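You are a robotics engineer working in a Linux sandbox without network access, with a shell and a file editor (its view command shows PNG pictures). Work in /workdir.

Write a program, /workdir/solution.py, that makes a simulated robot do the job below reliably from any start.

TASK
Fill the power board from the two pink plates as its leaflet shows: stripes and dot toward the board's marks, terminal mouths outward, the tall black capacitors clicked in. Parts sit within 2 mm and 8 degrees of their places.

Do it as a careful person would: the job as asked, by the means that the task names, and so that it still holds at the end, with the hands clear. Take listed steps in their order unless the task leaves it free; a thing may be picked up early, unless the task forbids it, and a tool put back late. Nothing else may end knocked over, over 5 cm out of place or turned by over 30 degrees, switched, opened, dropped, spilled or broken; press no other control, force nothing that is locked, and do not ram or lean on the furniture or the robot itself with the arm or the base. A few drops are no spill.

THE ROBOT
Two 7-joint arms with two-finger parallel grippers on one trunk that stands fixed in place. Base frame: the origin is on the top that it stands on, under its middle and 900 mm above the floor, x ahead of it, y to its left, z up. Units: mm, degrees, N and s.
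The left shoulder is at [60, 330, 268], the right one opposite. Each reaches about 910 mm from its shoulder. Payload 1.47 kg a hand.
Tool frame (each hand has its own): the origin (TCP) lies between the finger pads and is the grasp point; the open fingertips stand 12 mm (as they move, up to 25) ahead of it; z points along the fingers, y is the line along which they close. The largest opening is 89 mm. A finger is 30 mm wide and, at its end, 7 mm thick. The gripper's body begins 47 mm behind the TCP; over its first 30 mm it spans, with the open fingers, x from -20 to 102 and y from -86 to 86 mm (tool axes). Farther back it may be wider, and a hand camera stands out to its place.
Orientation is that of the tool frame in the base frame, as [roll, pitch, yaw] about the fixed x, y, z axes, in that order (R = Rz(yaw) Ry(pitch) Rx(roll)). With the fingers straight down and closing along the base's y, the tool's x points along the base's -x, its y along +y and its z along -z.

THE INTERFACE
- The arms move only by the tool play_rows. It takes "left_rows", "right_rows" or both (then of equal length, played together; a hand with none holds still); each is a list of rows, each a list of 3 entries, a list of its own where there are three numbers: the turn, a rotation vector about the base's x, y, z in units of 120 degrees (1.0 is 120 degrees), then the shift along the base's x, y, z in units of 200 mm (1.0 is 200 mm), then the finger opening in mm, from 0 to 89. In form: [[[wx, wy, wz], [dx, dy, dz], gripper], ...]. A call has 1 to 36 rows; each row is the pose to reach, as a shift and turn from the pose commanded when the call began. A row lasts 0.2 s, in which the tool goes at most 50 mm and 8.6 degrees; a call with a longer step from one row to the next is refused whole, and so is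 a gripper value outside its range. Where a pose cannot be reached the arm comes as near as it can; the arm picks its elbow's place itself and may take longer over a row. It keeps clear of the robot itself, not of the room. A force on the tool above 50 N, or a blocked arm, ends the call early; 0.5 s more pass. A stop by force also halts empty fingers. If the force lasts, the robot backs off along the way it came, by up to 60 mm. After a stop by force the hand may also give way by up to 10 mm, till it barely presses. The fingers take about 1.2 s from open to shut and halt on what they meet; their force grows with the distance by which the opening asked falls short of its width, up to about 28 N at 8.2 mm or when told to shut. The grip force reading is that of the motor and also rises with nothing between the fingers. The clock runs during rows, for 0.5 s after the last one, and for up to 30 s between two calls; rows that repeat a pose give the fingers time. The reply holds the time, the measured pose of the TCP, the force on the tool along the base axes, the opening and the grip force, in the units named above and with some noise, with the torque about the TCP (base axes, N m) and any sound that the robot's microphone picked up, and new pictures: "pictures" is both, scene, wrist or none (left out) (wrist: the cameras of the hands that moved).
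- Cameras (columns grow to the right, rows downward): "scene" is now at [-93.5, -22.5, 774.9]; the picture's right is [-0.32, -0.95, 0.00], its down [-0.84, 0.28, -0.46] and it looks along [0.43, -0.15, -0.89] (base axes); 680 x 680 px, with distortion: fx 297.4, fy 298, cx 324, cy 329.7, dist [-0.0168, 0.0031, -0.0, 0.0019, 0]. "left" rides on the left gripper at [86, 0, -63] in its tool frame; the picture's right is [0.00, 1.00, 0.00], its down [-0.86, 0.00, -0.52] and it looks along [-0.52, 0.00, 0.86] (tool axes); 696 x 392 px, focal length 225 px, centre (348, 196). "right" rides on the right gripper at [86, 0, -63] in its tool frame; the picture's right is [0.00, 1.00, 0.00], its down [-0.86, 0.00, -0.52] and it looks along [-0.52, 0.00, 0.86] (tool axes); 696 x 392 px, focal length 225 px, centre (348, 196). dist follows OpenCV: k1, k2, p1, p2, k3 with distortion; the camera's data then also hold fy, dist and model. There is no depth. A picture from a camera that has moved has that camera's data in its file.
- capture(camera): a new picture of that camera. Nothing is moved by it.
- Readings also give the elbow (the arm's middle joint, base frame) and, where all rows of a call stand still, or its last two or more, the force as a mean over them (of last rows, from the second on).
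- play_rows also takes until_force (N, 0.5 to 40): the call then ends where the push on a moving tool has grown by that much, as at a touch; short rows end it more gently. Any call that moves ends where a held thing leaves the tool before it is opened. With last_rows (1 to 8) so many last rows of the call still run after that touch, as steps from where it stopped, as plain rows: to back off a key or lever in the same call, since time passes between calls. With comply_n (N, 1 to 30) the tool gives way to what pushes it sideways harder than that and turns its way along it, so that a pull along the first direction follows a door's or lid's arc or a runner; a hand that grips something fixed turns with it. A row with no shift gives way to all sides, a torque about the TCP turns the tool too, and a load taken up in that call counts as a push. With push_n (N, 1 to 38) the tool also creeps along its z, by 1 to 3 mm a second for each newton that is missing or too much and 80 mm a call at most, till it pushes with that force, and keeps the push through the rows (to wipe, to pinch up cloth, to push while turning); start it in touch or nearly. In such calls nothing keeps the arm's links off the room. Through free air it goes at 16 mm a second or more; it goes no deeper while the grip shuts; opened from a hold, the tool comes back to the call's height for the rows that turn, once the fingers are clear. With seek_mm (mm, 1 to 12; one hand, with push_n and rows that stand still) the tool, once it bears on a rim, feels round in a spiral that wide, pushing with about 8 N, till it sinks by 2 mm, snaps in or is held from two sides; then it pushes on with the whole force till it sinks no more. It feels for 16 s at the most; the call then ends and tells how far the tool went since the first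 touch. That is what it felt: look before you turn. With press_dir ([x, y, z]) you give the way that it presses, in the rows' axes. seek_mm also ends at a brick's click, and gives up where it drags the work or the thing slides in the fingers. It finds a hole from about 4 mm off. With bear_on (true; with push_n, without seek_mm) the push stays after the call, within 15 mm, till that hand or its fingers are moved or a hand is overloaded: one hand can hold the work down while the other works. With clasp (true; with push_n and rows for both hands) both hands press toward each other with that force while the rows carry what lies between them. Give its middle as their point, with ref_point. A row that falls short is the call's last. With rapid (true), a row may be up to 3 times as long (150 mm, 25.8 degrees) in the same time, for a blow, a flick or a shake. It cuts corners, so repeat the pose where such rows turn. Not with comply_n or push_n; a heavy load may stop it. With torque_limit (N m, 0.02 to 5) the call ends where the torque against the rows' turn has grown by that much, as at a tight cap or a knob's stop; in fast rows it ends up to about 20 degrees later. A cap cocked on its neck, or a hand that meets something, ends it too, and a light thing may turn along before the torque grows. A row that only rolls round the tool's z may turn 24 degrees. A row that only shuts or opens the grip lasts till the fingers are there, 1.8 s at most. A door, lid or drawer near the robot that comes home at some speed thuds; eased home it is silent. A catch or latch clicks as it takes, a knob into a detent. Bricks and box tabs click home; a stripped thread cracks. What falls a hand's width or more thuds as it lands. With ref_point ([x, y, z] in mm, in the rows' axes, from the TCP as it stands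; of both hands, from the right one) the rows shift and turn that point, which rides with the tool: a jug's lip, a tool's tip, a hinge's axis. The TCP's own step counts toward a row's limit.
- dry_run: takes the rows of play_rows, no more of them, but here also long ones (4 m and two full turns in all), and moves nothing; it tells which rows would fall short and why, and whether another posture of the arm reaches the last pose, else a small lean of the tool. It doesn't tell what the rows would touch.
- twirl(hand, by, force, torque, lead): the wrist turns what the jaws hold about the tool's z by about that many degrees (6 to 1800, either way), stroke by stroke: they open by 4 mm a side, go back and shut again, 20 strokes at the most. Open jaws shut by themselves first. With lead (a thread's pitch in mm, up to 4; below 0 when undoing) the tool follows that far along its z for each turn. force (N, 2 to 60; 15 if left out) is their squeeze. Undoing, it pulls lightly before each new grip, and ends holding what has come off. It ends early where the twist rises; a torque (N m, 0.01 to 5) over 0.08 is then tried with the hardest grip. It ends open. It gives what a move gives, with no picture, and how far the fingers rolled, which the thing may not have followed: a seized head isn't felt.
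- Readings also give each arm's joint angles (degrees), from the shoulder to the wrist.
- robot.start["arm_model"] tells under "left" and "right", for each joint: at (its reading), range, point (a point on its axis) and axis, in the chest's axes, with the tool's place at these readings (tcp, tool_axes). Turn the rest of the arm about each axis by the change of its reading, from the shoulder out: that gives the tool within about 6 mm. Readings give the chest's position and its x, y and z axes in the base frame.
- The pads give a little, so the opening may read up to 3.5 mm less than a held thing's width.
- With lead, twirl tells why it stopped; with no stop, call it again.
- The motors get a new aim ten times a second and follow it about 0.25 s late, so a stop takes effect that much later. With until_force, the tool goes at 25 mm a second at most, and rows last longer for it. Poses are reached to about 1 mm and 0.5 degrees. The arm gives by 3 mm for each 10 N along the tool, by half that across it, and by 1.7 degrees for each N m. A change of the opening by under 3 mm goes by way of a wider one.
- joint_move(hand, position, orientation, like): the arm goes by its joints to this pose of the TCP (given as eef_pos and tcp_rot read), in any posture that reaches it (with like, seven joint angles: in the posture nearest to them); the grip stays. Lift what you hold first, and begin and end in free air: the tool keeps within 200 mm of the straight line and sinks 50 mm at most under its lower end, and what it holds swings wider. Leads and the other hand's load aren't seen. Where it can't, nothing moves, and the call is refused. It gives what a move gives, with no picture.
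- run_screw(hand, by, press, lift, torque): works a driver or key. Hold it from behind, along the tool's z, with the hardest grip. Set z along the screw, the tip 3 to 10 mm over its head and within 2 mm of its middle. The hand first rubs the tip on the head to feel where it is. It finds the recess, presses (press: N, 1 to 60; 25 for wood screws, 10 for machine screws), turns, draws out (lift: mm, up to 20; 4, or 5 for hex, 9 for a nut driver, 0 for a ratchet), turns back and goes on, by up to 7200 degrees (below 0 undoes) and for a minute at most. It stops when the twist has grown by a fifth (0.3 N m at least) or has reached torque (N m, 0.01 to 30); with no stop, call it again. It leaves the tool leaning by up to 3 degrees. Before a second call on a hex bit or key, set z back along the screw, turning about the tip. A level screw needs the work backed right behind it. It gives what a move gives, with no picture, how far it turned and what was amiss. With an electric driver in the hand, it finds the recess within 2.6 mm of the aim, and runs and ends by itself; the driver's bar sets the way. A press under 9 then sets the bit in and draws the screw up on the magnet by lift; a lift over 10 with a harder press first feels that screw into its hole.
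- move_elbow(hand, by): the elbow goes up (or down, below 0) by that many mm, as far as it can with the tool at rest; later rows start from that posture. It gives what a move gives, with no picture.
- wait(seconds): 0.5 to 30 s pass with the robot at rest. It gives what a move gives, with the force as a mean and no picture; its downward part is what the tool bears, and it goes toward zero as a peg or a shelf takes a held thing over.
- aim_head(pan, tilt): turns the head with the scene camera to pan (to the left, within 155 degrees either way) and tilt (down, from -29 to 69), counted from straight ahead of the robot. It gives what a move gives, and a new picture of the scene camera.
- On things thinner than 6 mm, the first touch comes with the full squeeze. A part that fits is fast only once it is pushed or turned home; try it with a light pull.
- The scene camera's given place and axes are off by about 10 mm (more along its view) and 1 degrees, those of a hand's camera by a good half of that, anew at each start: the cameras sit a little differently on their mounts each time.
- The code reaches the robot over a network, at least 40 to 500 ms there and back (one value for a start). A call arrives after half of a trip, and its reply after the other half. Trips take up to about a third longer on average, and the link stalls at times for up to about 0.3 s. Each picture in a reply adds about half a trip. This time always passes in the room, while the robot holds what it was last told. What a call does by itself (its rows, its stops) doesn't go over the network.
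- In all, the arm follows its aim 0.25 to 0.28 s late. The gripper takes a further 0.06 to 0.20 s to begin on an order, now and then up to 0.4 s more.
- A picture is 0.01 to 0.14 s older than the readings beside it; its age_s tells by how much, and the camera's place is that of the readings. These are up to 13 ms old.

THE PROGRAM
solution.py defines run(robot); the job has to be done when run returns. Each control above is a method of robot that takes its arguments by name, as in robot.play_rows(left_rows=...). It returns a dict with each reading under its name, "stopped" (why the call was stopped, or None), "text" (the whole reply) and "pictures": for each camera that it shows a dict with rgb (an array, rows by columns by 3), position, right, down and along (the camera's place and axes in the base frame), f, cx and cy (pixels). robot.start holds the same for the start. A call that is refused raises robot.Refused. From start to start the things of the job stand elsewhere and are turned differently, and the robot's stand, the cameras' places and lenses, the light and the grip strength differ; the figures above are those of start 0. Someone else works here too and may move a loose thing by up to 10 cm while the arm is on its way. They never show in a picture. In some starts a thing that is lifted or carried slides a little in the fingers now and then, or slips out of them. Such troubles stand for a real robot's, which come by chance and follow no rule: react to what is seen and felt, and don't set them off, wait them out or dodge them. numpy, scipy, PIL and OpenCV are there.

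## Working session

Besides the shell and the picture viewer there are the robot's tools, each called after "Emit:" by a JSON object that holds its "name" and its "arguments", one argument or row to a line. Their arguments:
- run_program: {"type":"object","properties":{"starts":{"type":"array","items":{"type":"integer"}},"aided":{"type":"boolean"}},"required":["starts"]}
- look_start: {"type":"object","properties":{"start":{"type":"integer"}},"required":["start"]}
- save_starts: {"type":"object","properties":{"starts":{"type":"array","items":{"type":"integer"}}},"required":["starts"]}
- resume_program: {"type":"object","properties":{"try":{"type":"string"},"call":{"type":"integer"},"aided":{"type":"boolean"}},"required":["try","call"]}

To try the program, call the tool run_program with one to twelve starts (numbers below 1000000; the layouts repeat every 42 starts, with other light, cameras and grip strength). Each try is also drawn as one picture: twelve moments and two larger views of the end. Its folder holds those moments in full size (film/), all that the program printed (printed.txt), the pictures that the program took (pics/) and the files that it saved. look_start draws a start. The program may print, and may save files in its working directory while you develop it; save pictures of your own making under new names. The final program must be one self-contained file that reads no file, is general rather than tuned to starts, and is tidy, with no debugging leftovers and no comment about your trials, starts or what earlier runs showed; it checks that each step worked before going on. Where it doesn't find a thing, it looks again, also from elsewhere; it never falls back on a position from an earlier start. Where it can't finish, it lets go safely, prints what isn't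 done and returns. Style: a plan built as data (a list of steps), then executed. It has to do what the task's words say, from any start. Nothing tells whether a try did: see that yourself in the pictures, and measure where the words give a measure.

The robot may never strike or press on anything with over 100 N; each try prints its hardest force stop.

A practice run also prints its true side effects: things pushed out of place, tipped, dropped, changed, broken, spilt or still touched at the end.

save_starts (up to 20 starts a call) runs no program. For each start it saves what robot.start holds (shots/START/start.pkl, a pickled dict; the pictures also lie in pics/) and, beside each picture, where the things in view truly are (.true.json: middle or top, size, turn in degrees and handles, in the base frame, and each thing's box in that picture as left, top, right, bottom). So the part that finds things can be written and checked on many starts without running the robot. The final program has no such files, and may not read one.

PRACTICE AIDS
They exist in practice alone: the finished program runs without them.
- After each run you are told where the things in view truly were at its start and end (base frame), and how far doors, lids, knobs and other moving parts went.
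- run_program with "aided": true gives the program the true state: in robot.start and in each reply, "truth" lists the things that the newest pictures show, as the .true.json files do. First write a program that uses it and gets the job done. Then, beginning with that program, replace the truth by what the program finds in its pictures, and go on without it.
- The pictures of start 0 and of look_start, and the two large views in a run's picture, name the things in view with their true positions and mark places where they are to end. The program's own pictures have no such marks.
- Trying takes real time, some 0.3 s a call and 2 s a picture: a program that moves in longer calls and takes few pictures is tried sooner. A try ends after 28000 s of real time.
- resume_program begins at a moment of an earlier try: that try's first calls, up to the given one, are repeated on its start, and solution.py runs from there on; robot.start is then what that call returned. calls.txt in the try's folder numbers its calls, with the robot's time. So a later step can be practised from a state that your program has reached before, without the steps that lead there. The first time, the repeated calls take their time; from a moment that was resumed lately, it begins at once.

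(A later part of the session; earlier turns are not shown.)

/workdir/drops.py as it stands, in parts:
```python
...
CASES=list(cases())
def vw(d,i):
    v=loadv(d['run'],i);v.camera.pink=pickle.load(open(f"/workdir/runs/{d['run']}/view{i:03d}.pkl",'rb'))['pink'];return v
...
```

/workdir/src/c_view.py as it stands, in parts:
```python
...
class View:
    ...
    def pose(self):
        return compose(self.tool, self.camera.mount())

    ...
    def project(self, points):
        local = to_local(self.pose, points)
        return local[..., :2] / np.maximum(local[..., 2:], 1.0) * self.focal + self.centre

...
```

```bash
cd /workdir && cat drops.py t_rec.py exp7.py summ.py ctx.py t_plan.py layouts.py dev.py; ls runs; df -h /workdir | tail -1
```

```text
from layouts import *
KN={k.name:k for k in KINDS}
def cases():
    for f in sorted(glob.glob('/workdir/runs/01[56]_*/drops.pkl')):
        r=f.split('/')[3]
        for d in pickle.load(open(f,'rb')):
            b=Bench.__new__(Bench);b.board=d['board'];b.plates=dict(zip(('right','left'),[Block(*p) for p in d['plates']]));b.barred=[]
            b.parts=[Part(KN[n],p,not s,pl) for n,p,pl,s in d['parts']];furnish(b,table_of(int(r.split('start')[1])))
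            d.update(run=r,bench=b,K=KN[d['kind']],c=np.array(d['truth']['centre'],float));yield d
CASES=list(cases())
def vw(d,i):
    v=loadv(d['run'],i);v.camera.pink=pickle.load(open(f"/workdir/runs/{d['run']}/view{i:03d}.pkl",'rb'))['pink'];return v
def spots_of(b,mid=(280,-120),half=(225,450),step=4):
    P=(grid(*half,step)+np.r_[mid,0]).reshape(-1,3)
    for f in b.floors()[1:]: P[f.distance(P+Z*5)<0,2]=f.pose[0][2]
    return P[distance_from(b.furniture+[Block(b.table,SPARES)],P+Z*5)>3]
def wire(v,part):
    P=edge_samples(v,part.solids,part.pose,[])[:,:3]
    pins=np.array([t+Z*k for t in part.kind.tips for k in (0,)])
    return [(v.project(to_world(part.pose,P[::2])),(0,0,255)),(v.project(to_world(part.pose,pins)),(255,255,0))]
def show(d,views,part,text,size=150,n=3):
    row=[crop(v,part.middle,30,size,1.2,wire(v,part)) for v in views[:n]]
    row+=[row[0]*0]*(n-len(row));im=np.hstack(row);cv2.putText(im,text,(2,12),0,0.42,(0,0,0),3);cv2.putText(im,text,(2,12),0,0.42,(0,255,255),1);return im
def sheet(ims,cols=3,name='v/a.png'):
    ims=list(ims)
    while len(ims)%cols: ims.append(ims[0]*0)
    cv2.imwrite(name,np.vstack([np.hstack(ims[i:i+cols]) for i in range(0,len(ims),cols)]))
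from drops import *
import sys
from multiprocessing import Pool
def one(n):
    d=CASES[n];t=time.time();b=d['bench'];views=[vw(d,i) for i in d['close'][:3]]
    spot=spots_of(b,d['c'][:2]+np.random.default_rng(n).uniform(-6,6,2),(0,0));spot=spot[0] if len(spot) else d['c']*(1,1,0)
    others=[p for p in b.parts if length(p.middle-d['c'])>8]
    p,share,ev,margin,like=recognise(views,d['K'],spot,others)
    T=d['truth'];tilt=np.degrees(np.arccos(p.pose[1][2,2]))
    c=to_world(p.pose,p.kind.middle-Z*PIN_LENGTH/2)
    line='%d %s v%d like %.2f share %.2f ev %.0f margin %.0f off %.1f tilt %.0f/%d yaw %.0f/%d %.0fs'%(n,d['kind'][:9],len(views),like,share,ev,margin,length(c-d['c']),tilt,T['tilt'],yaw_of(p.pose[1]),T['yaw'],time.time()-t)
    bad=length(c-d['c'])>3 or abs(tilt-T['tilt'])>10
    return line+' BAD'*int(bad),show(d,views,p,'%d %.2f %.0f %.0f'%(n,share,ev,margin)),p.pose
if __name__=='__main__':
    N=[int(a) for a in sys.argv[1:]] or [n for n,d in enumerate(CASES) if len(d['close'])>1 and n not in (12,37,51,62,70,71)]
    R=Pool(2).map(one,N,1)
    pickle.dump(dict(zip(N,R)),open('/tmp/rec.pkl','wb'))
    for r in R:
        if 'BAD' in r[0] or float(r[0].split('margin')[1].split()[0])<60 or 'regul' in r[0] or len(R)<20: print(r[0])
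    print('min like/share/ev of good',np.min([[float(r[0].split(k)[1].split()[0]) for k in ('like','share',' ev')] for r in R if 'BAD' not in r[0]],0))
    sheet([r[1] for r in R if 'BAD' in r[0] or len(R)<20][:18])

def run(robot):
    bench=Bench(robot);bench.clear_start();bench.overview()
    for name,c,vs in (('corner',Z*0,[((140,-150),340,0,-28)]),):
        n=len(_views);list(bench.views(c,vs));LOG('####',name,n,len(_views))
    bench.calibrate()
    for name,c,vs in (('shelf',Z*100,[((440,0),260,30,0),((440,0),260,-30,0),((440,-20),240,70,10),((440,100),300,0,0),((440,-250),300,0,0),((400,0),230,0,20)]),('spares',Z*0,[((330,300),300,60,-10)])):
        n=len(_views);list(bench.views(c,vs));LOG('####',name,n,len(_views))
"""summ.py RUN: per start, one line per carry"""
import sys,re,glob
for f in sorted(glob.glob(f'runs/{sys.argv[1]}_start{sys.argv[2] if len(sys.argv)>2 else "*"}/log.txt')):
    out=[]
    for l in open(f):
        l=re.sub(r'\s+',' ',l).replace('[ ','[').strip()
        if l.startswith('=='): out.append('\n'+l[3:8].strip()+' '+re.search('(left|right) from',l).group(1)[0])
        elif not out: continue
        elif l.startswith('push_in'): out.append('in' if 'True' in l else 'OUT');out[-1]+=re.search(r'height (\S+)',l).group(1)[:-1]
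        elif 'first touch' in l: out.append('seek')
        elif l.startswith('is_fast'): out.append(l[:13])
        elif l.startswith('follow_board False'): out.append('noboard')
        elif l.startswith('let_go'):
            v=[float(x) for x in re.search(r'off \[(.*?)\]',l).group(1).split()];out.append(('SET' if 'None' not in l else 'put')+'(%.1f %.1f %.0f)'%(v[0],v[1],v[5]))
        elif l.startswith('!!') and 'no free way' not in l: out.append('!'+l.split(' ',3)[3][:70])
        elif l.startswith('####'): out.append(l[3:16])
    print(f.split('/')[1],' '.join(out).replace(' \n',' | ').replace('\n',''))
"""ctx.py run start pattern before [after] [nth]: compact log context"""
import sys,re,glob
f=glob.glob(f'runs/{sys.argv[1]}_start{sys.argv[2]}/log.txt')[0];L=open(f).read().split('\n')
hits=[i for i,l in enumerate(L) if re.search(sys.argv[3],l)]
b=int(sys.argv[4]);a=int(sys.argv[5]) if len(sys.argv)>5 else 0
if len(sys.argv)>6: hits=[hits[int(sys.argv[6])]]
for i in hits:
    for l in L[max(0,i-b):i+a+1]:
        if l.strip().startswith(('take ','line_up','let_go')): continue
        l=re.sub(r' q \[.*?\]','',l) if 'Q' not in sys.argv else l;l=re.sub(r'\(\d+\.\ds\)','',l);l=re.sub(r'stopped( in row \d+)? \((left|right) hand\): ','S:',l);l=l.replace('the force on the tool changed by as much as was asked','force');l=re.sub(r'; the commanded.*?($|\{)',r' \1',l)
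        print(re.sub(r'\s+',' ',l).replace('[ ','[')[:230])
    print('--')
from layouts import *
import sys
def fake(s):
    board,parts,plates=layout(s);b=Bench.__new__(Bench);b.board,b.parts,b.plates,b.barred=board,parts,dict(zip(PARKED,plates)),[]
    b.holes={'left':[Part(p.kind,p.pose) for p in parts[:7]],'right':[Part(p.kind,p.pose) for p in parts[7:]]};furnish(b,table_of(s));return b
def desc(m):
    if m is None: return 'NONE'
    R=m.hold.tool[1]
    return '%s %d/%d c%.1f'%(m.hand[0],round(yaw_of(R@np.diag([-1,1,-1]))),round(np.degrees(np.arcsin(-R[2,0]))),m.cost)
def trace(hand,q,r,load):
    P=[]
    for g in r:
        P+=[to_world(tool_pose(hand,q+s*(g-q)),load) for s in np.linspace(0,1,9)];q=g
    return max(p[:,2].min() for p in P),min(p[:,1].min() for p in P)
if __name__=='__main__':
  for s in map(int,sys.argv[1:]):
    b=fake(s);out=[];at={h:postures(h,PARKED[h])[0] for h in PARKED};last=None
    for kind in KINDS:
        for place in kind.places:
            part=next(p for p in b.parts if p.kind is kind and not p.place);room=b.room(part);t=time.time()
            m=best_move(kind,[part.pose],b.seats(kind,place),room,b.hands_for(part.pose[0]))
            d=desc(m)
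            if m:
                h=m.hand;load=to_local(m.hold.tool,kind.hull);sky=b.skyline(part);t1=time.time()
                if last!=h: at[h]=postures(h,PARKED[h])[0]
                t0=compose(m.start,m.hold.tool);tt=compose(m.target,m.hold.tool)
                a=next(ways_to(h,t0,m.hold.opening,load,room,at[h],False));r0=Course(h,m.hold.opening,None,b.furniture,BENCH_TOP).route(at[h],a.joints)
                q=follow(h,a.joints,shifted(t0,lift_offset(t0[1],carrying_height(to_world(m.start,kind.hull),sky),a.slant)))
                w=next(ways_to(h,tt,m.hold.opening,load,room,q,True,carrying_height(to_world(m.target,kind.hull),sky)))
                r=Course(h,m.hold.width,load,b.furniture,sky).route(q,w.joints)
                d+=' r%s,%s'%(r0 and len(r0),r and len(r))
                if r: d+=' h%.0f'%trace(h,q,r,load)[0]+(' y%.0f'%(trace(h,q,r,load)[1]-m.start[0][1]) if h=='right' else '')
                at[h]=follow(h,w.joints,shifted(tt,lift_offset(tt[1],HOVER,w.slant)));last=h
                d+=' %.0f+%.0fs'%(t1-t,time.time()-t1)
            out.append('%s %s'%(kind.name[:4],d))
            part.pose=b.seats(kind,place)[0];part.place=place
    print(s,' | '.join(out),flush=True)
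from dev import *
import json
LP=[('transformer',0,0,0),('reg',1,-72,270),('choke',-54,0,270),('bridge',-54,-72,0),('film',-100,0,270),('film',-100,-72,0),('mains',-146,-38,270)]
RP=[('fuse',0,0,0),('term',0,48,90),('term',0,96,270),('relay',46,16,270),('relay',46,86,90),('filter',94,0,180),('filter',94,48,90),('filter',94,96,270),('snap',144.5,24,0),('snap',144.5,84,90)]
def truths(s):
    T={}
    for f in glob.glob(f'/workdir/shots/{s%42}/pics/*.true.json'):
        for t in json.load(open(f))['things']: T[t['name']]=t
    return T
def layout(s):
    T=truths(s);g=lambda n,z:flat_pose(*T[n]['centre'][:2],z,T[n]['yaw'])
    parts=[Part(KEY[k],compose(g(n,12),flat_pose(x,y,0,a))) for n,P in (('potted transformer',LP),('upright fuse holder',RP)) for k,x,y,a in P]
    plates=[Block(g('potted transformer',12),((-176,31),(-107,31),(-12,0))),Block(g('upright fuse holder',12),((-31,175),(-21,117),(-12,0)))]
    return g('solder pallet',19),parts,plates
def plan_pic(board,parts,plates,extra=(),k=0.33):
    im=np.full((int(620*k),int(1100*k),3),255,np.uint8)
    px=lambda P:np.round(np.c_[(450-P[:,1])*k,(560-P[:,0])*k]).astype(np.int32)
    def box(pose,r,c):
        cv2.polylines(im,[px(to_world(pose,[(r[0][a],r[1][b],0) for a,b in((0,0),(1,0),(1,1),(0,1))]))],True,c,1)
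    box(board,((-129,129),(-98,98)),(0,128,0))
    for p in plates: box(p.pose,p.ranges,(150,100,255))
    for p in parts: box(p.pose,p.kind.ranges,(0,0,0))
    
    for c,r in(((60,330),64),((60,-330),64),((10,0),60)): cv2.circle(im,tuple(px(np.array([c]))[0]),int(r*k),(128,128,128),1)
    for e in extra: cv2.circle(im,tuple(px(np.array([e[:2]]))[0]),3,(0,0,255),-1)
    cv2.rectangle(im,(0,0),(im.shape[1]-1,im.shape[0]-1),(0,0,0));return im

def table_of(s):
    k=s%42;return flat_pose(-48-50*(k in DX),-580+50*(k in DY),0,0)
DX,DY=(21,),(14,33)
def furnish(b,table,leaf=None):
    b.table=table;foot,heading=leaf or (to_world(table,(515,280,0)),np.eye(3))
    pieces=[(table,r) for r in SHELF]+[((foot,heading@rot_y(30)),LEAFLET)]
    b.furniture=MAST+[Block(p,np.add(r,(-2,2))) for p,r in pieces]
import glob,pickle,numpy as np,cv2,time
exec(''.join(open(f).read() for f in sorted(glob.glob(__import__('os').environ.get('SRC','/workdir/src')+'/*.py'))))
KEY=dict(zip('film bridge mains term relay filter fuse transformer choke reg snap'.split(),KINDS))
from montage import montage
np.set_printoptions(precision=2,suppress=True,linewidth=170)
def loadv(run,i,cam=None):
    d=pickle.load(open(glob.glob(f'/workdir/runs/{run}*/view{i:03d}.pkl')[0],'rb'))
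    v=View(d,d['tool'],d['opening'],cam or Camera(np.r_[d['error'],0][:7]));v.hand=d['hand'];v.time=d['time'];return v
def crop(v,P,half=30,size=240,gain=1.3,draw=None):
    c=v.project(np.array(P,float));s=half*v.focal/to_local(v.pose,P)[2]
    k=size/2/s
    M=np.array([[-k,0,size/2+k*c[0]],[0,-k,size/2+k*c[1]]])
    im=cv2.warpAffine(np.clip(v.rgb*gain,0,255).astype(np.uint8)[:,:,::-1].copy(),M,(size,size),flags=cv2.INTER_CUBIC)
    for pts,col in (draw or []):
        for p in np.reshape(pts,(-1,2)): cv2.circle(im,tuple(np.round((M@np.r_[p,1])*16).astype(int)),12,col,-1,cv2.LINE_AA,4)
    return im
002_start1
005_start0
006_start0
007_start0
008_start0
009_start0
010_start0
011_start12
011_start14
011_start23
011_start24
011_start30
011_start33
011_start40
011_start7
012_start126
012_start127
012_start128
012_start129
013_start130
013_start131
013_start132
013_start133
013_start134
013_start135
013_start136
013_start137
014_start134
015_start138
015_start140
016_start141
016_start142
016_start143
016_start144
016_start145
016_start146
016_start147
016_start148
017_start128
017_start140
017_start147
017_start159
/dev/vda        252G  4.7G   77G   6% /
```

View /workdir/start0/pics/000_scene.png

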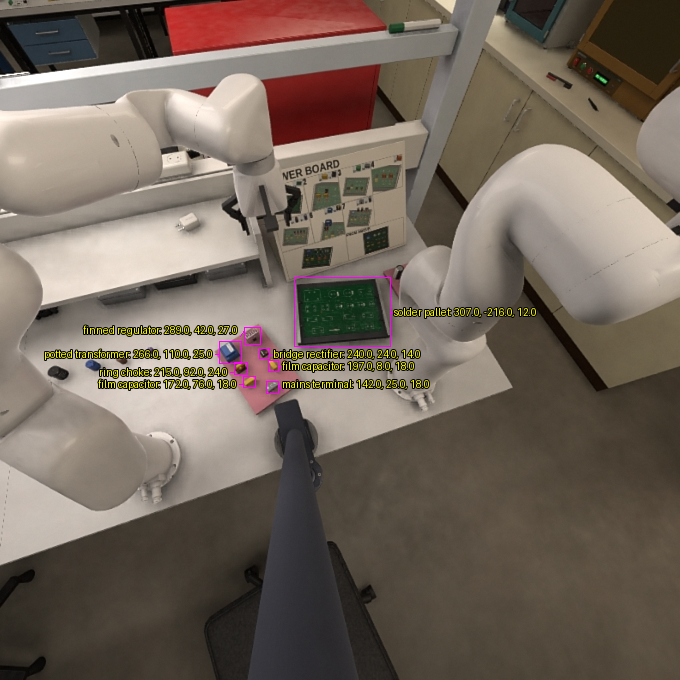

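```bash
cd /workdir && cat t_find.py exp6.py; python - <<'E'
from drops import *
for n,d in enumerate(CASES): print(n,d['run'][4:],d['kind'][:8],d['c'].astype(int),d['truth']['tilt'],end=' | ')
print(CASES[0].keys())
E
```

```text
from layouts import *
import sys,dev
D=pickle.load(open('prep011.pkl','rb'));NK={k.name:k for k in KINDS}
wanted=[k for k in KINDS for _ in k.places]
for (s,hand),(e,P,b) in D.items():
    if hand not in sys.argv[1:]: continue
    o=0 if hand=='left' else 9;cam=Camera(e);t=time.time()
    V=[loadv('011_start%d'%s,o+i,cam) for i in range(5,8)]
    c=np.mean([p[0] for n,p in P],0);G=(grid(130,130,3)+c).reshape(-1,3)
    pk=np.max([v.colour_at(G,0)[0] for v in V],0)
    hull=cv2.convexHull(G[np.mean([v.colour_at(G,0)[0] for v in V],0)>.6,:2].astype(np.float32));G=G[[cv2.pointPolygonTest(hull,tuple(map(float,g[:2])),True)>5 for g in G]]
    F=find_parts(V,G,wanted);t1=time.time();out=[]
    for p in F:
        sc=likeness(V,p.kind,p.pose[1],p.pose[0][None],240)[0]
        m=turn_by_marks(V,p,[q for q in F if q is not p]);n,tp=min(P,key=lambda x:length(x[1][0]-p.pose[0]))
        dy=wrap(yaw_of(p.pose[1])-yaw_of(tp[1]));dy=wrap(2*dy)/2 if p.kind.two_way else dy
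        if n in('snap-in capacitor','finned regulator'): tp=(p.pose[0],tp[1]);dy=wrap(4*(yaw_of(p.pose[1])-yaw_of(P[5][1][1])))/4 if 'snap' in n else dy
        if 'fuse' in n: dy=wrap(2*(yaw_of(p.pose[1])-yaw_of(P[1][1][1])+90))/2
        bad=n!=p.kind.name or length(tp[0]-p.pose[0])>1 or abs(dy)>3
        out.append('%s %.2f/%.0f/q%.2f%s'%(p.kind.name.split()[-1][:1]+p.kind.name[:4],sc,m,fit_part(V,p,STANDING,[q for q in F if q is not p])[1],' BAD(%.1f,%.0f)'%(length(tp[0]-p.pose[0]),dy) if bad else ''))
    print(s,hand,len(G),len(F),'%.0f %.0fs'%(t1-t,time.time()-t1),*sorted(out),sep=' | ',flush=True)

import json as _js
def _truth(robot,arm): 
    return robot.capture(camera=arm.hand).get('truth',[])
def _same(kind,t):
    return kind.name.split()[0].split('-')[0] in t['name'] and kind.name.split()[-1] in t['name']
def run(robot):
    bench=Bench(robot);out=[];rng=np.random.default_rng(int(abs(robot.start['left_eef_pos'][0])*1000+abs(robot.start['right_eef_pos'][1])*10));D=[];strays=[]
    def record(kind,carry):
        arm=bench.working;bench.forget(carry.part)
        n0=len(_views);v=next(bench.views(Z*12,BENCH_VIEWS));known=[p.middle for p in bench.parts]
        T=[t for t in _truth(robot,arm) if _same(kind,t) and min(length(np.array(t['centre'][:2])-k[:2]) for k in known)>4]
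        if not T:
            list(islice(bench.views(np.r_[carry.at[:2],15],PLATE_VIEWS),1))
            T=[t for t in _truth(robot,arm) if _same(kind,t) and min(length(np.array(t['centre'][:2])-k[:2]) for k in known)>4 and t['centre'][1]<290]
        if not T: out.append(kind.name+' unseen');T=[dict(centre=np.r_[carry.at[:2],30].tolist(),tilt=90,yaw=0,guess=True)]
        t=min(T,key=lambda t:length(np.array(t['centre'][:2])-carry.at[:2]));c=np.array(t['centre'],float)
        n1=len(_views);vs=list(islice(bench.views(c+rng.uniform(-6,6,3),CLOSE_VIEWS),5))
        D.append(dict(kind=kind.name,truth=t,overview=n0,close=list(range(n1,len(_views))),board=bench.board,plates=[(p.pose,p.ranges) for p in bench.plates.values()],parts=[(p.kind.name,p.pose,p.place,p in strays) for p in bench.parts],at=carry.at))
        _pk.dump(D,open('drops.pkl','wb'));LOG('#### drop',kind.name,t)
        up=Z if t['tilt']<45 else -Z if t['tilt']>135 else Y
        R=rest_pose(kind,up,c,t['yaw'])[1];p=Part(kind,(c-R@kind.middle,R));strays.append(p);bench.parts.append(p)
    for step in PLAN:
        if step.action is not set_part: step.action(bench,*step.details);continue
        kind,place=step.details;carry=None
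        part=next((p for p in bench.parts if p.kind is kind and not p.place and p not in strays),None)
        move=part and best_move(kind,[part.pose],bench.seats(kind,place),bench.room(part),bench.hands_for(part.pose[0]))
        drop=rng.random()<(0.4 if len(kind.places)>1 else 0.65) or not move
        if part and not move: move=best_move(kind,[part.pose],[part.pose],bench.room(part),bench.hands_for(part.pose[0]))
        if not move: out.append(kind.name+' no move');continue
        try:
            carry=Carry(bench,part,move);arm=carry.arm
            try:
                carry.take()
                if drop:
                    for _ in range(20):
                        s=rng.uniform(0.05,1.05);xy=(1-s)*part.pose[0]+s*carry.target[0]+rng.uniform(-25,25,3)*(1,1,0)
                        if min([length(xy[:2]-q.middle[:2]) for q in strays]+[99])<55: continue
                        R=rot_z(rng.uniform(-60,60))@rot_vec(rng.uniform(-8,8,3))@(arm.pose[1] if s<0.5 else carry.tool_for(carry.target)[1])
                        P=(np.r_[xy[:2],0]+Z*(rng.uniform(50,78)-to_world((0*Z,R),arm.load)[:,2].min()),R);C=Course(arm.hand,arm.opening,arm.load,bench.skyline(part))
                        try: arm.travel((q for q in postures(arm.hand,P,arm.joints) if C.leeway(q)>7),C.blocks);break
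                        except NoWay: pass
                    carry.at=arm.pose[0];d=(carry.target[0]-part.pose[0])*(1,1,0);arm.move(shifted(arm.aim,d/max(1,length(d))*rng.uniform(0,12)+Z*4),grip=carry.hold.opening+4,step=6,rest=4);arm.load=None;arm.rise()
                    record(kind,carry)
                else: carry.deliver()
            except Trouble as e:
                out.append('%s: %s'%(kind.name,str(e)[:70]));LOG('#### TROUBLE',out[-1])
                carry.at=arm.pose[0];arm.load=None;arm.move(grip=carry.hold.opening,rest=1);arm.rise();record(kind,carry)
        except Trouble as e: out.append('ABORT '+str(e)[:80]);break
    print(len(D),'drops;',' | '.join(out))
0 start138 film cap [ 269 -186   24] 90 | 1 start138 bridge r [ 320 -116   27] 0 | 2 start138 output r [ 263 -211   32] 180 | 3 start138 ring cho [194 -28   8] 98 | 4 start138 regulato [ 382 -199   36] 90 | 5 start140 film cap [372 -17   6] 90 | 6 start140 film cap [424 218   6] 90 | 7 start140 mains te [291 -29   7] 90 | 8 start140 output t [ 191 -326   12] 180 | 9 start140 output t [ 248 -261   25] 90 | 10 start140 output r [ 337 -187   25] 90 | 11 start140 output r [ 350 -365   27] 53 | 12 start140 filter c [  413 -1603  -892] 90 | 13 start140 filter c [ 225 -488   19] 89 | 14 start140 transfor [429 114  25] 0 | 15 start140 ring cho [303 -35   8] 98 | 16 start141 film cap [108 -73   6] 90 | 17 start141 bridge r [351 -56   8] 180 | 18 start141 mains te [ 180 -149    7] 90 | 19 start141 output r [ 246 -463   18] 90 | 20 start141 filter c [ 397 -368    8] 90 | 21 start141 filter c [ 251 -377    8] 90 | 22 start141 fuse hol [ 298 -217   25] 90 | 23 start141 transfor [429  90  25] 0 | 24 start141 ring cho [ 336 -110   26] 98 | 25 start141 regulato [423  19  27] 0 | 26 start142 bridge r [ 337 -133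   28] 90 | 27 start142 mains te [184  54  12] 180 | 28 start142 output t [ 291 -370   10] 90 | 29 start142 output r [ 251 -296   25] 90 | 30 start142 filter c [ 306 -219   26] 90 | 31 start142 filter c [ 343 -246   26] 90 | 32 start142 filter c [ 302 -381   14] 118 | 33 start142 fuse hol [ 298 -443   18] 90 | 34 start142 transfor [374 203  19] 180 | 35 start142 ring cho [358 102  19] 98 | 36 start142 regulato [ 465 -215   10] 90 | 37 start142 snap-in  [ 373 -397   30] 90 | 38 start144 mains te [ 209 -207   31] 180 | 39 start144 output r [ 253 -406   15] 90 | 40 start144 filter c [ 270 -333   26] 90 | 41 start144 fuse hol [ 238 -487   18] 90 | 42 start144 transfor [452 -79  19] 180 | 43 start144 ring cho [464  98  18] 0 | 44 start144 regulato [ 427 -129   11] 104 | 45 start145 film cap [230 -53   6] 90 | 46 start145 output r [ 284 -277   25] 90 | 47 start145 filter c [ 373 -482   19] 90 | 48 start145 transfor [411 -47  19] 0 | 49 start145 ring cho [345 108  24] 0 | 50 start145 regulato [408  44  27] 0 | 51 start145 snap-in  [ 332 -199   30] 90 | 52 start146 film cap [ 291 -108   24] 90 | 53 start146 film cap [241  38  17] 90 | 54 start146 mains te [ 264 -226   31] 180 | 55 start146 output t [ 168 -319    7] 90 | 56 start146 output t [ 327 -358   10] 90 | 57 start146 output r [ 215 -448   24] 180 | 58 start146 filter c [ 214 -359    8] 90 | 59 start146 transfor [ 360 -132   38] 0 | 60 start146 ring cho [238 326   8] 98 | 61 start146 regulato [350 -15  27] 0 | 62 start146 snap-in  [ 344 -273   30] 90 | 63 start148 film cap [ 275 -137   24] 90 | 64 start148 mains te [236 -14  18] 90 | 65 start148 output t [ 249 -294   28] 90 | 66 start148 output r [ 315 -464   18] 90 | 67 start148 transfor [448 -82  19] 180 | 68 start148 ring cho [310 -64  14] 87 | 69 start148 regulato [ 316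 -280   29] 90 | 70 start148 snap-in  [ 382 -389   30] 90 | 71 start148 snap-in  [ 413 -454   30] 90 | dict_keys(['kind', 'truth', 'overview', 'close', 'board', 'plates', 'parts', 'at', 'run', 'bench', 'K', 'c'])
```

```bash
cd /workdir && export OMP_NUM_THREADS=1 OPENBLAS_NUM_THREADS=1 && python - <<'E'
from drops import *
ims=[]
for n in (15,58):
    d=CASES[n];v=vw(d,d['overview']);print(v.hand,v.pose[0],v.tool[0])
    im=np.clip(v.rgb*1.2,0,255).astype(np.uint8)[:,:,::-1].copy()
    for x in range(0,601,100):
        for y in range(-600,401,100):
            p=v.project(np.array([x,y,0.]));cv2.circle(im,tuple(p.astype(int)),2,(0,0,255),-1)
    ims.append(im[::-1,::-1])
cv2.imwrite('v/a.png',np.vstack(ims))
E
```

```text
left [ 268.27 -121.61  359.35] [ 317.7 -129.8  255.6]
right [ 271.77 -132.41  353.15] [ 317.3 -130.   255.7]
```

View /workdir/v/a.png

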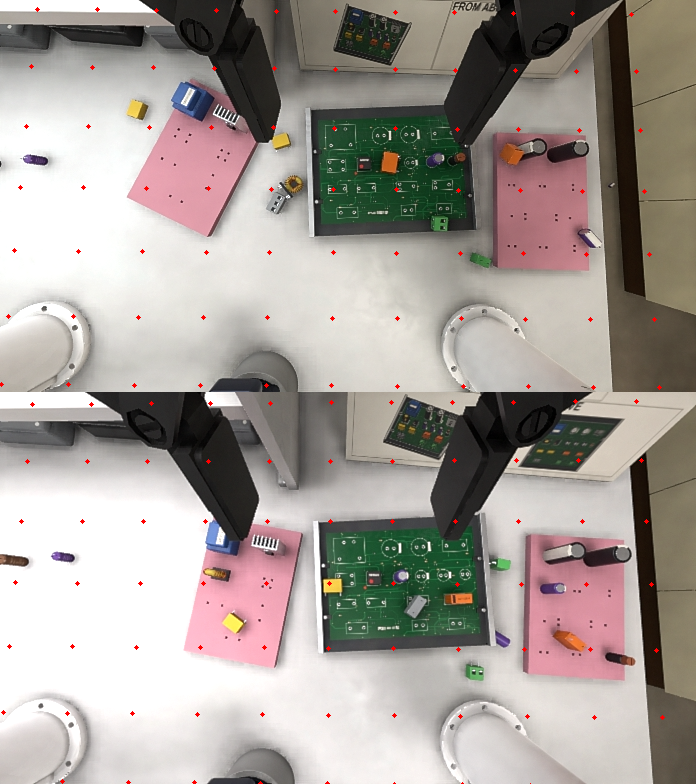

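```bash
cd /workdir && cat runs/01[2-6]*/log.txt | grep -o "'heard': [^}]*" | sort | uniq -c | sort -rn | head -20; cat runs/01[2-6]*/log.txt | grep -o "stopped.*" | sed 's/[0-9.-]\+//g' | cut -c1-170 | sort | uniq -c | sort -rn | head -24; python ctx.py 016 141 '== snap' 0 45 0
```

```text
     18 'heard': 'snap'
      3 'heard': 'thud'
      1 'heard': 'thud, thud, thud'
      1 'heard': 'pop'
    115 stopped in row  (right hand): the force on the tool changed by as much as was asked; the commanded pose now lies on the row's line, as far along as the tool go 
     78 stopped in row  (left hand): the force on the tool changed by as much as was asked; the commanded pose now lies on the row's line, as far along as the tool got 
     41 stopped in row  (right hand): it sank and bears again, or is held from two sides; the commanded pose is now the measured one {'the right tool went since the first touch':
     17 stopped in row  (left hand): it sank and bears again, or is held from two sides; the commanded pose is now the measured one {'the left tool went since the first touch': [
     13 stopped in row  (right hand): the force on the tool changed by as much as was asked; the commanded pose now lies on the row's line, as far along as the tool go {'heard': 
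      2 stopped on its way (stopped (right hand): the held thing left the tool; the commanded pose is now the measured one)
      2 stopped on its way (stopped (left hand): the held thing left the tool; the commanded pose is now the measured one)
      2 stopped (left hand): the held thing left the tool; the commanded pose is now the measured one 
      1 stopped on its way (stopped (left hand): the force on the tool passed its limit at  N (the readings are from after the stop); the commanded pose is now the measured one)
      1 stopped in row  (right hand): the force on the tool changed by as much as was asked; the commanded pose now lies on the row's line, as far along as the tool got)
      1 stopped in row  (right hand):
      1 stopped (right hand): the held thing left the tool; the commanded pose is now the measured one {'heard': 'thud'}
      1 stopped (right hand): the held thing left the tool; the commanded pose is now the measured one 
      1 stopped (left hand): the force on the tool passed its limit at  N (the readings are from after the stop); the commanded pose is now the measured one 
== snap-in capacitor right from [337.52 -499.78 11.99 -0. -0.02 -9.76] to [350.57 -187.93 18.94 0. 0. -87.48] tool [338. -500. 51. -180. 0. 170.] -> [180. 0. 93.] cost 2.2
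 . l 739.9 [362.3 181.8 172.9] F [0.1 0. -0.3] g 87.7 0.1 
 . l 743.8 [300.2 500.7 280.1] F [-0.5 -0.1 0.2] g 87.7 0.1 
 . r 745.4 [209.8 -589.7 260.1] F [0.2 0.2 -0. ] g 33.1 0.2 
 . r 746.9 [337.5 -500. 110.7] F [-0.2 0. 0.9] g 33.1 0.1 
 VIEW 120 
 fit_part snap-in capacitor share 0.96 moved [-0.53 -0.67 0. -0.01 -0. 0.8 ] 
 . r 749.7 [336.1 -499.6 62.2] F [0.1 -0.1 0.9] g 33.1 0.0 
 . r 750.9 [337. -500.2 50.7] F [0.4 -0.6 -0.5] g 33.1 0.0 
 . r 752.5 [337.2 -500. 50.8] F [-0.1 0.1 -0. ] g 24.7 20.9 
 VIEW 121 
 fit_part snap-in capacitor share 0.92 moved [0.84 1.03 -0.01 -0.07 0.08 -1.15] 
 fit_part snap-in capacitor share 0.92 moved [0.84 0.84 -0.25 -0.39 0.63 -0.41] 
 measure_held [-0.62 0.68 -0.32 0.07 -0.14 0.91] 
 . r 753.9 [336.3 -500. 61.5] F [-0.5 -0.7 -0.7] g 24.7 20.8 
 . r 755.1 [337.4 -499.5 93.3] F [-0.1 -0.6 0.5] g 24.7 20.4 
 VIEW 122 
 fit_part snap-in capacitor share 0.92 moved [-0.28 -0.08 -0. -0.08 0.51 0.47] 
 fit_part snap-in capacitor share 0.91 moved [-0.28 -0.09 -0.02 -0.11 0.54 0.57] 
 measure_held [-0.69 0.67 -0.31 0.16 0.37 0.44] 
 . r 758.4 [370.3 -424.4 110.1] F [-0.1 -0.1 0.7] g 24.7 20.6 
 . r 761.3 [349.5 -187.3 99.8] F [0.1 0.3 0.1] g 24.7 20.7 
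 VIEW 123 
 fit_part snap-in capacitor share 0.89 moved [-0.12 0.11 -0. 0.1 0.12 -0.05] 
 fit_part snap-in capacitor share 0.88 moved [-0.12 0.14 -0.03 0.16 0.16 0.02] 
 measure_held [-0.65 0.71 -0.31 0.06 0.5 0.5 ] 
 follow_board True [299.85 -204.66 19.21 -87.5 ] 
 . r 763.4 [351.7 -187.5 69.9] F [-0.5 -0.8 -0.4] g 24.7 20.9 
 VIEW 124 
 fit_part snap-in capacitor share 0.90 moved [0.13 -0.14 -0.01 -0.18 -0.12 -0.18] 
 fit_part snap-in capacitor share 0.90 moved [0.32 -0.18 -0.22 -0.27 -0.01 -0.21] 
 measure_held [-0.69 0.69 -0.29 0.23 0.37 0.68] 
 follow_board True [299.99 -204.47 19.29 -87.5 ] 
 . r 764.6 [351.9 -187.4 67.8] F [-0.7 0.1 0.2] g 24.7 20.8 
 . r 766.8 [350.5 -187.8 58.3] F [0.8 1.3 0. ] g 24.7 20.7 S:force {'heard': 'snap'}
 push_in True height 0.18 
 . r 768.1 [350.4 -187.7 58.3] F [-0. -0. 0.] g 32.7 0.0 
 . r 769.3 [350.3 -188.4 69.9] F [0. -1.3 0.6] g 32.7 0.1 
 . r 770.7 [350.4 -188.3 119.4] F [0.8 0.8 0.1] g 32.7 0.0 
 VIEW 125 
 follow_board True [299.68 -204.69 19.19 -87.52] 
 fit_part snap-in capacitor share 0.87 moved [-0.14 0.16 0. 0. 0. 0.34] 
== snap-in capacitor right from [347.53 -440.79 12.01 0.01 0.02 80.43] to [352.93 -232.4 19.19 0. 0. -87.52] tool [348. -441. 51. -180. 0. 80.] -> [180. 0. -88.] cost 2.5
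 . r 772.3 [350.4 -188.4 119.4] F [0.3 0.2 0.3] g 32.7 0.1 
 . r 774.1 [347. -440.9 111.3] F [0.4 0.2 0.4] g 32.7 0.0 
--
```

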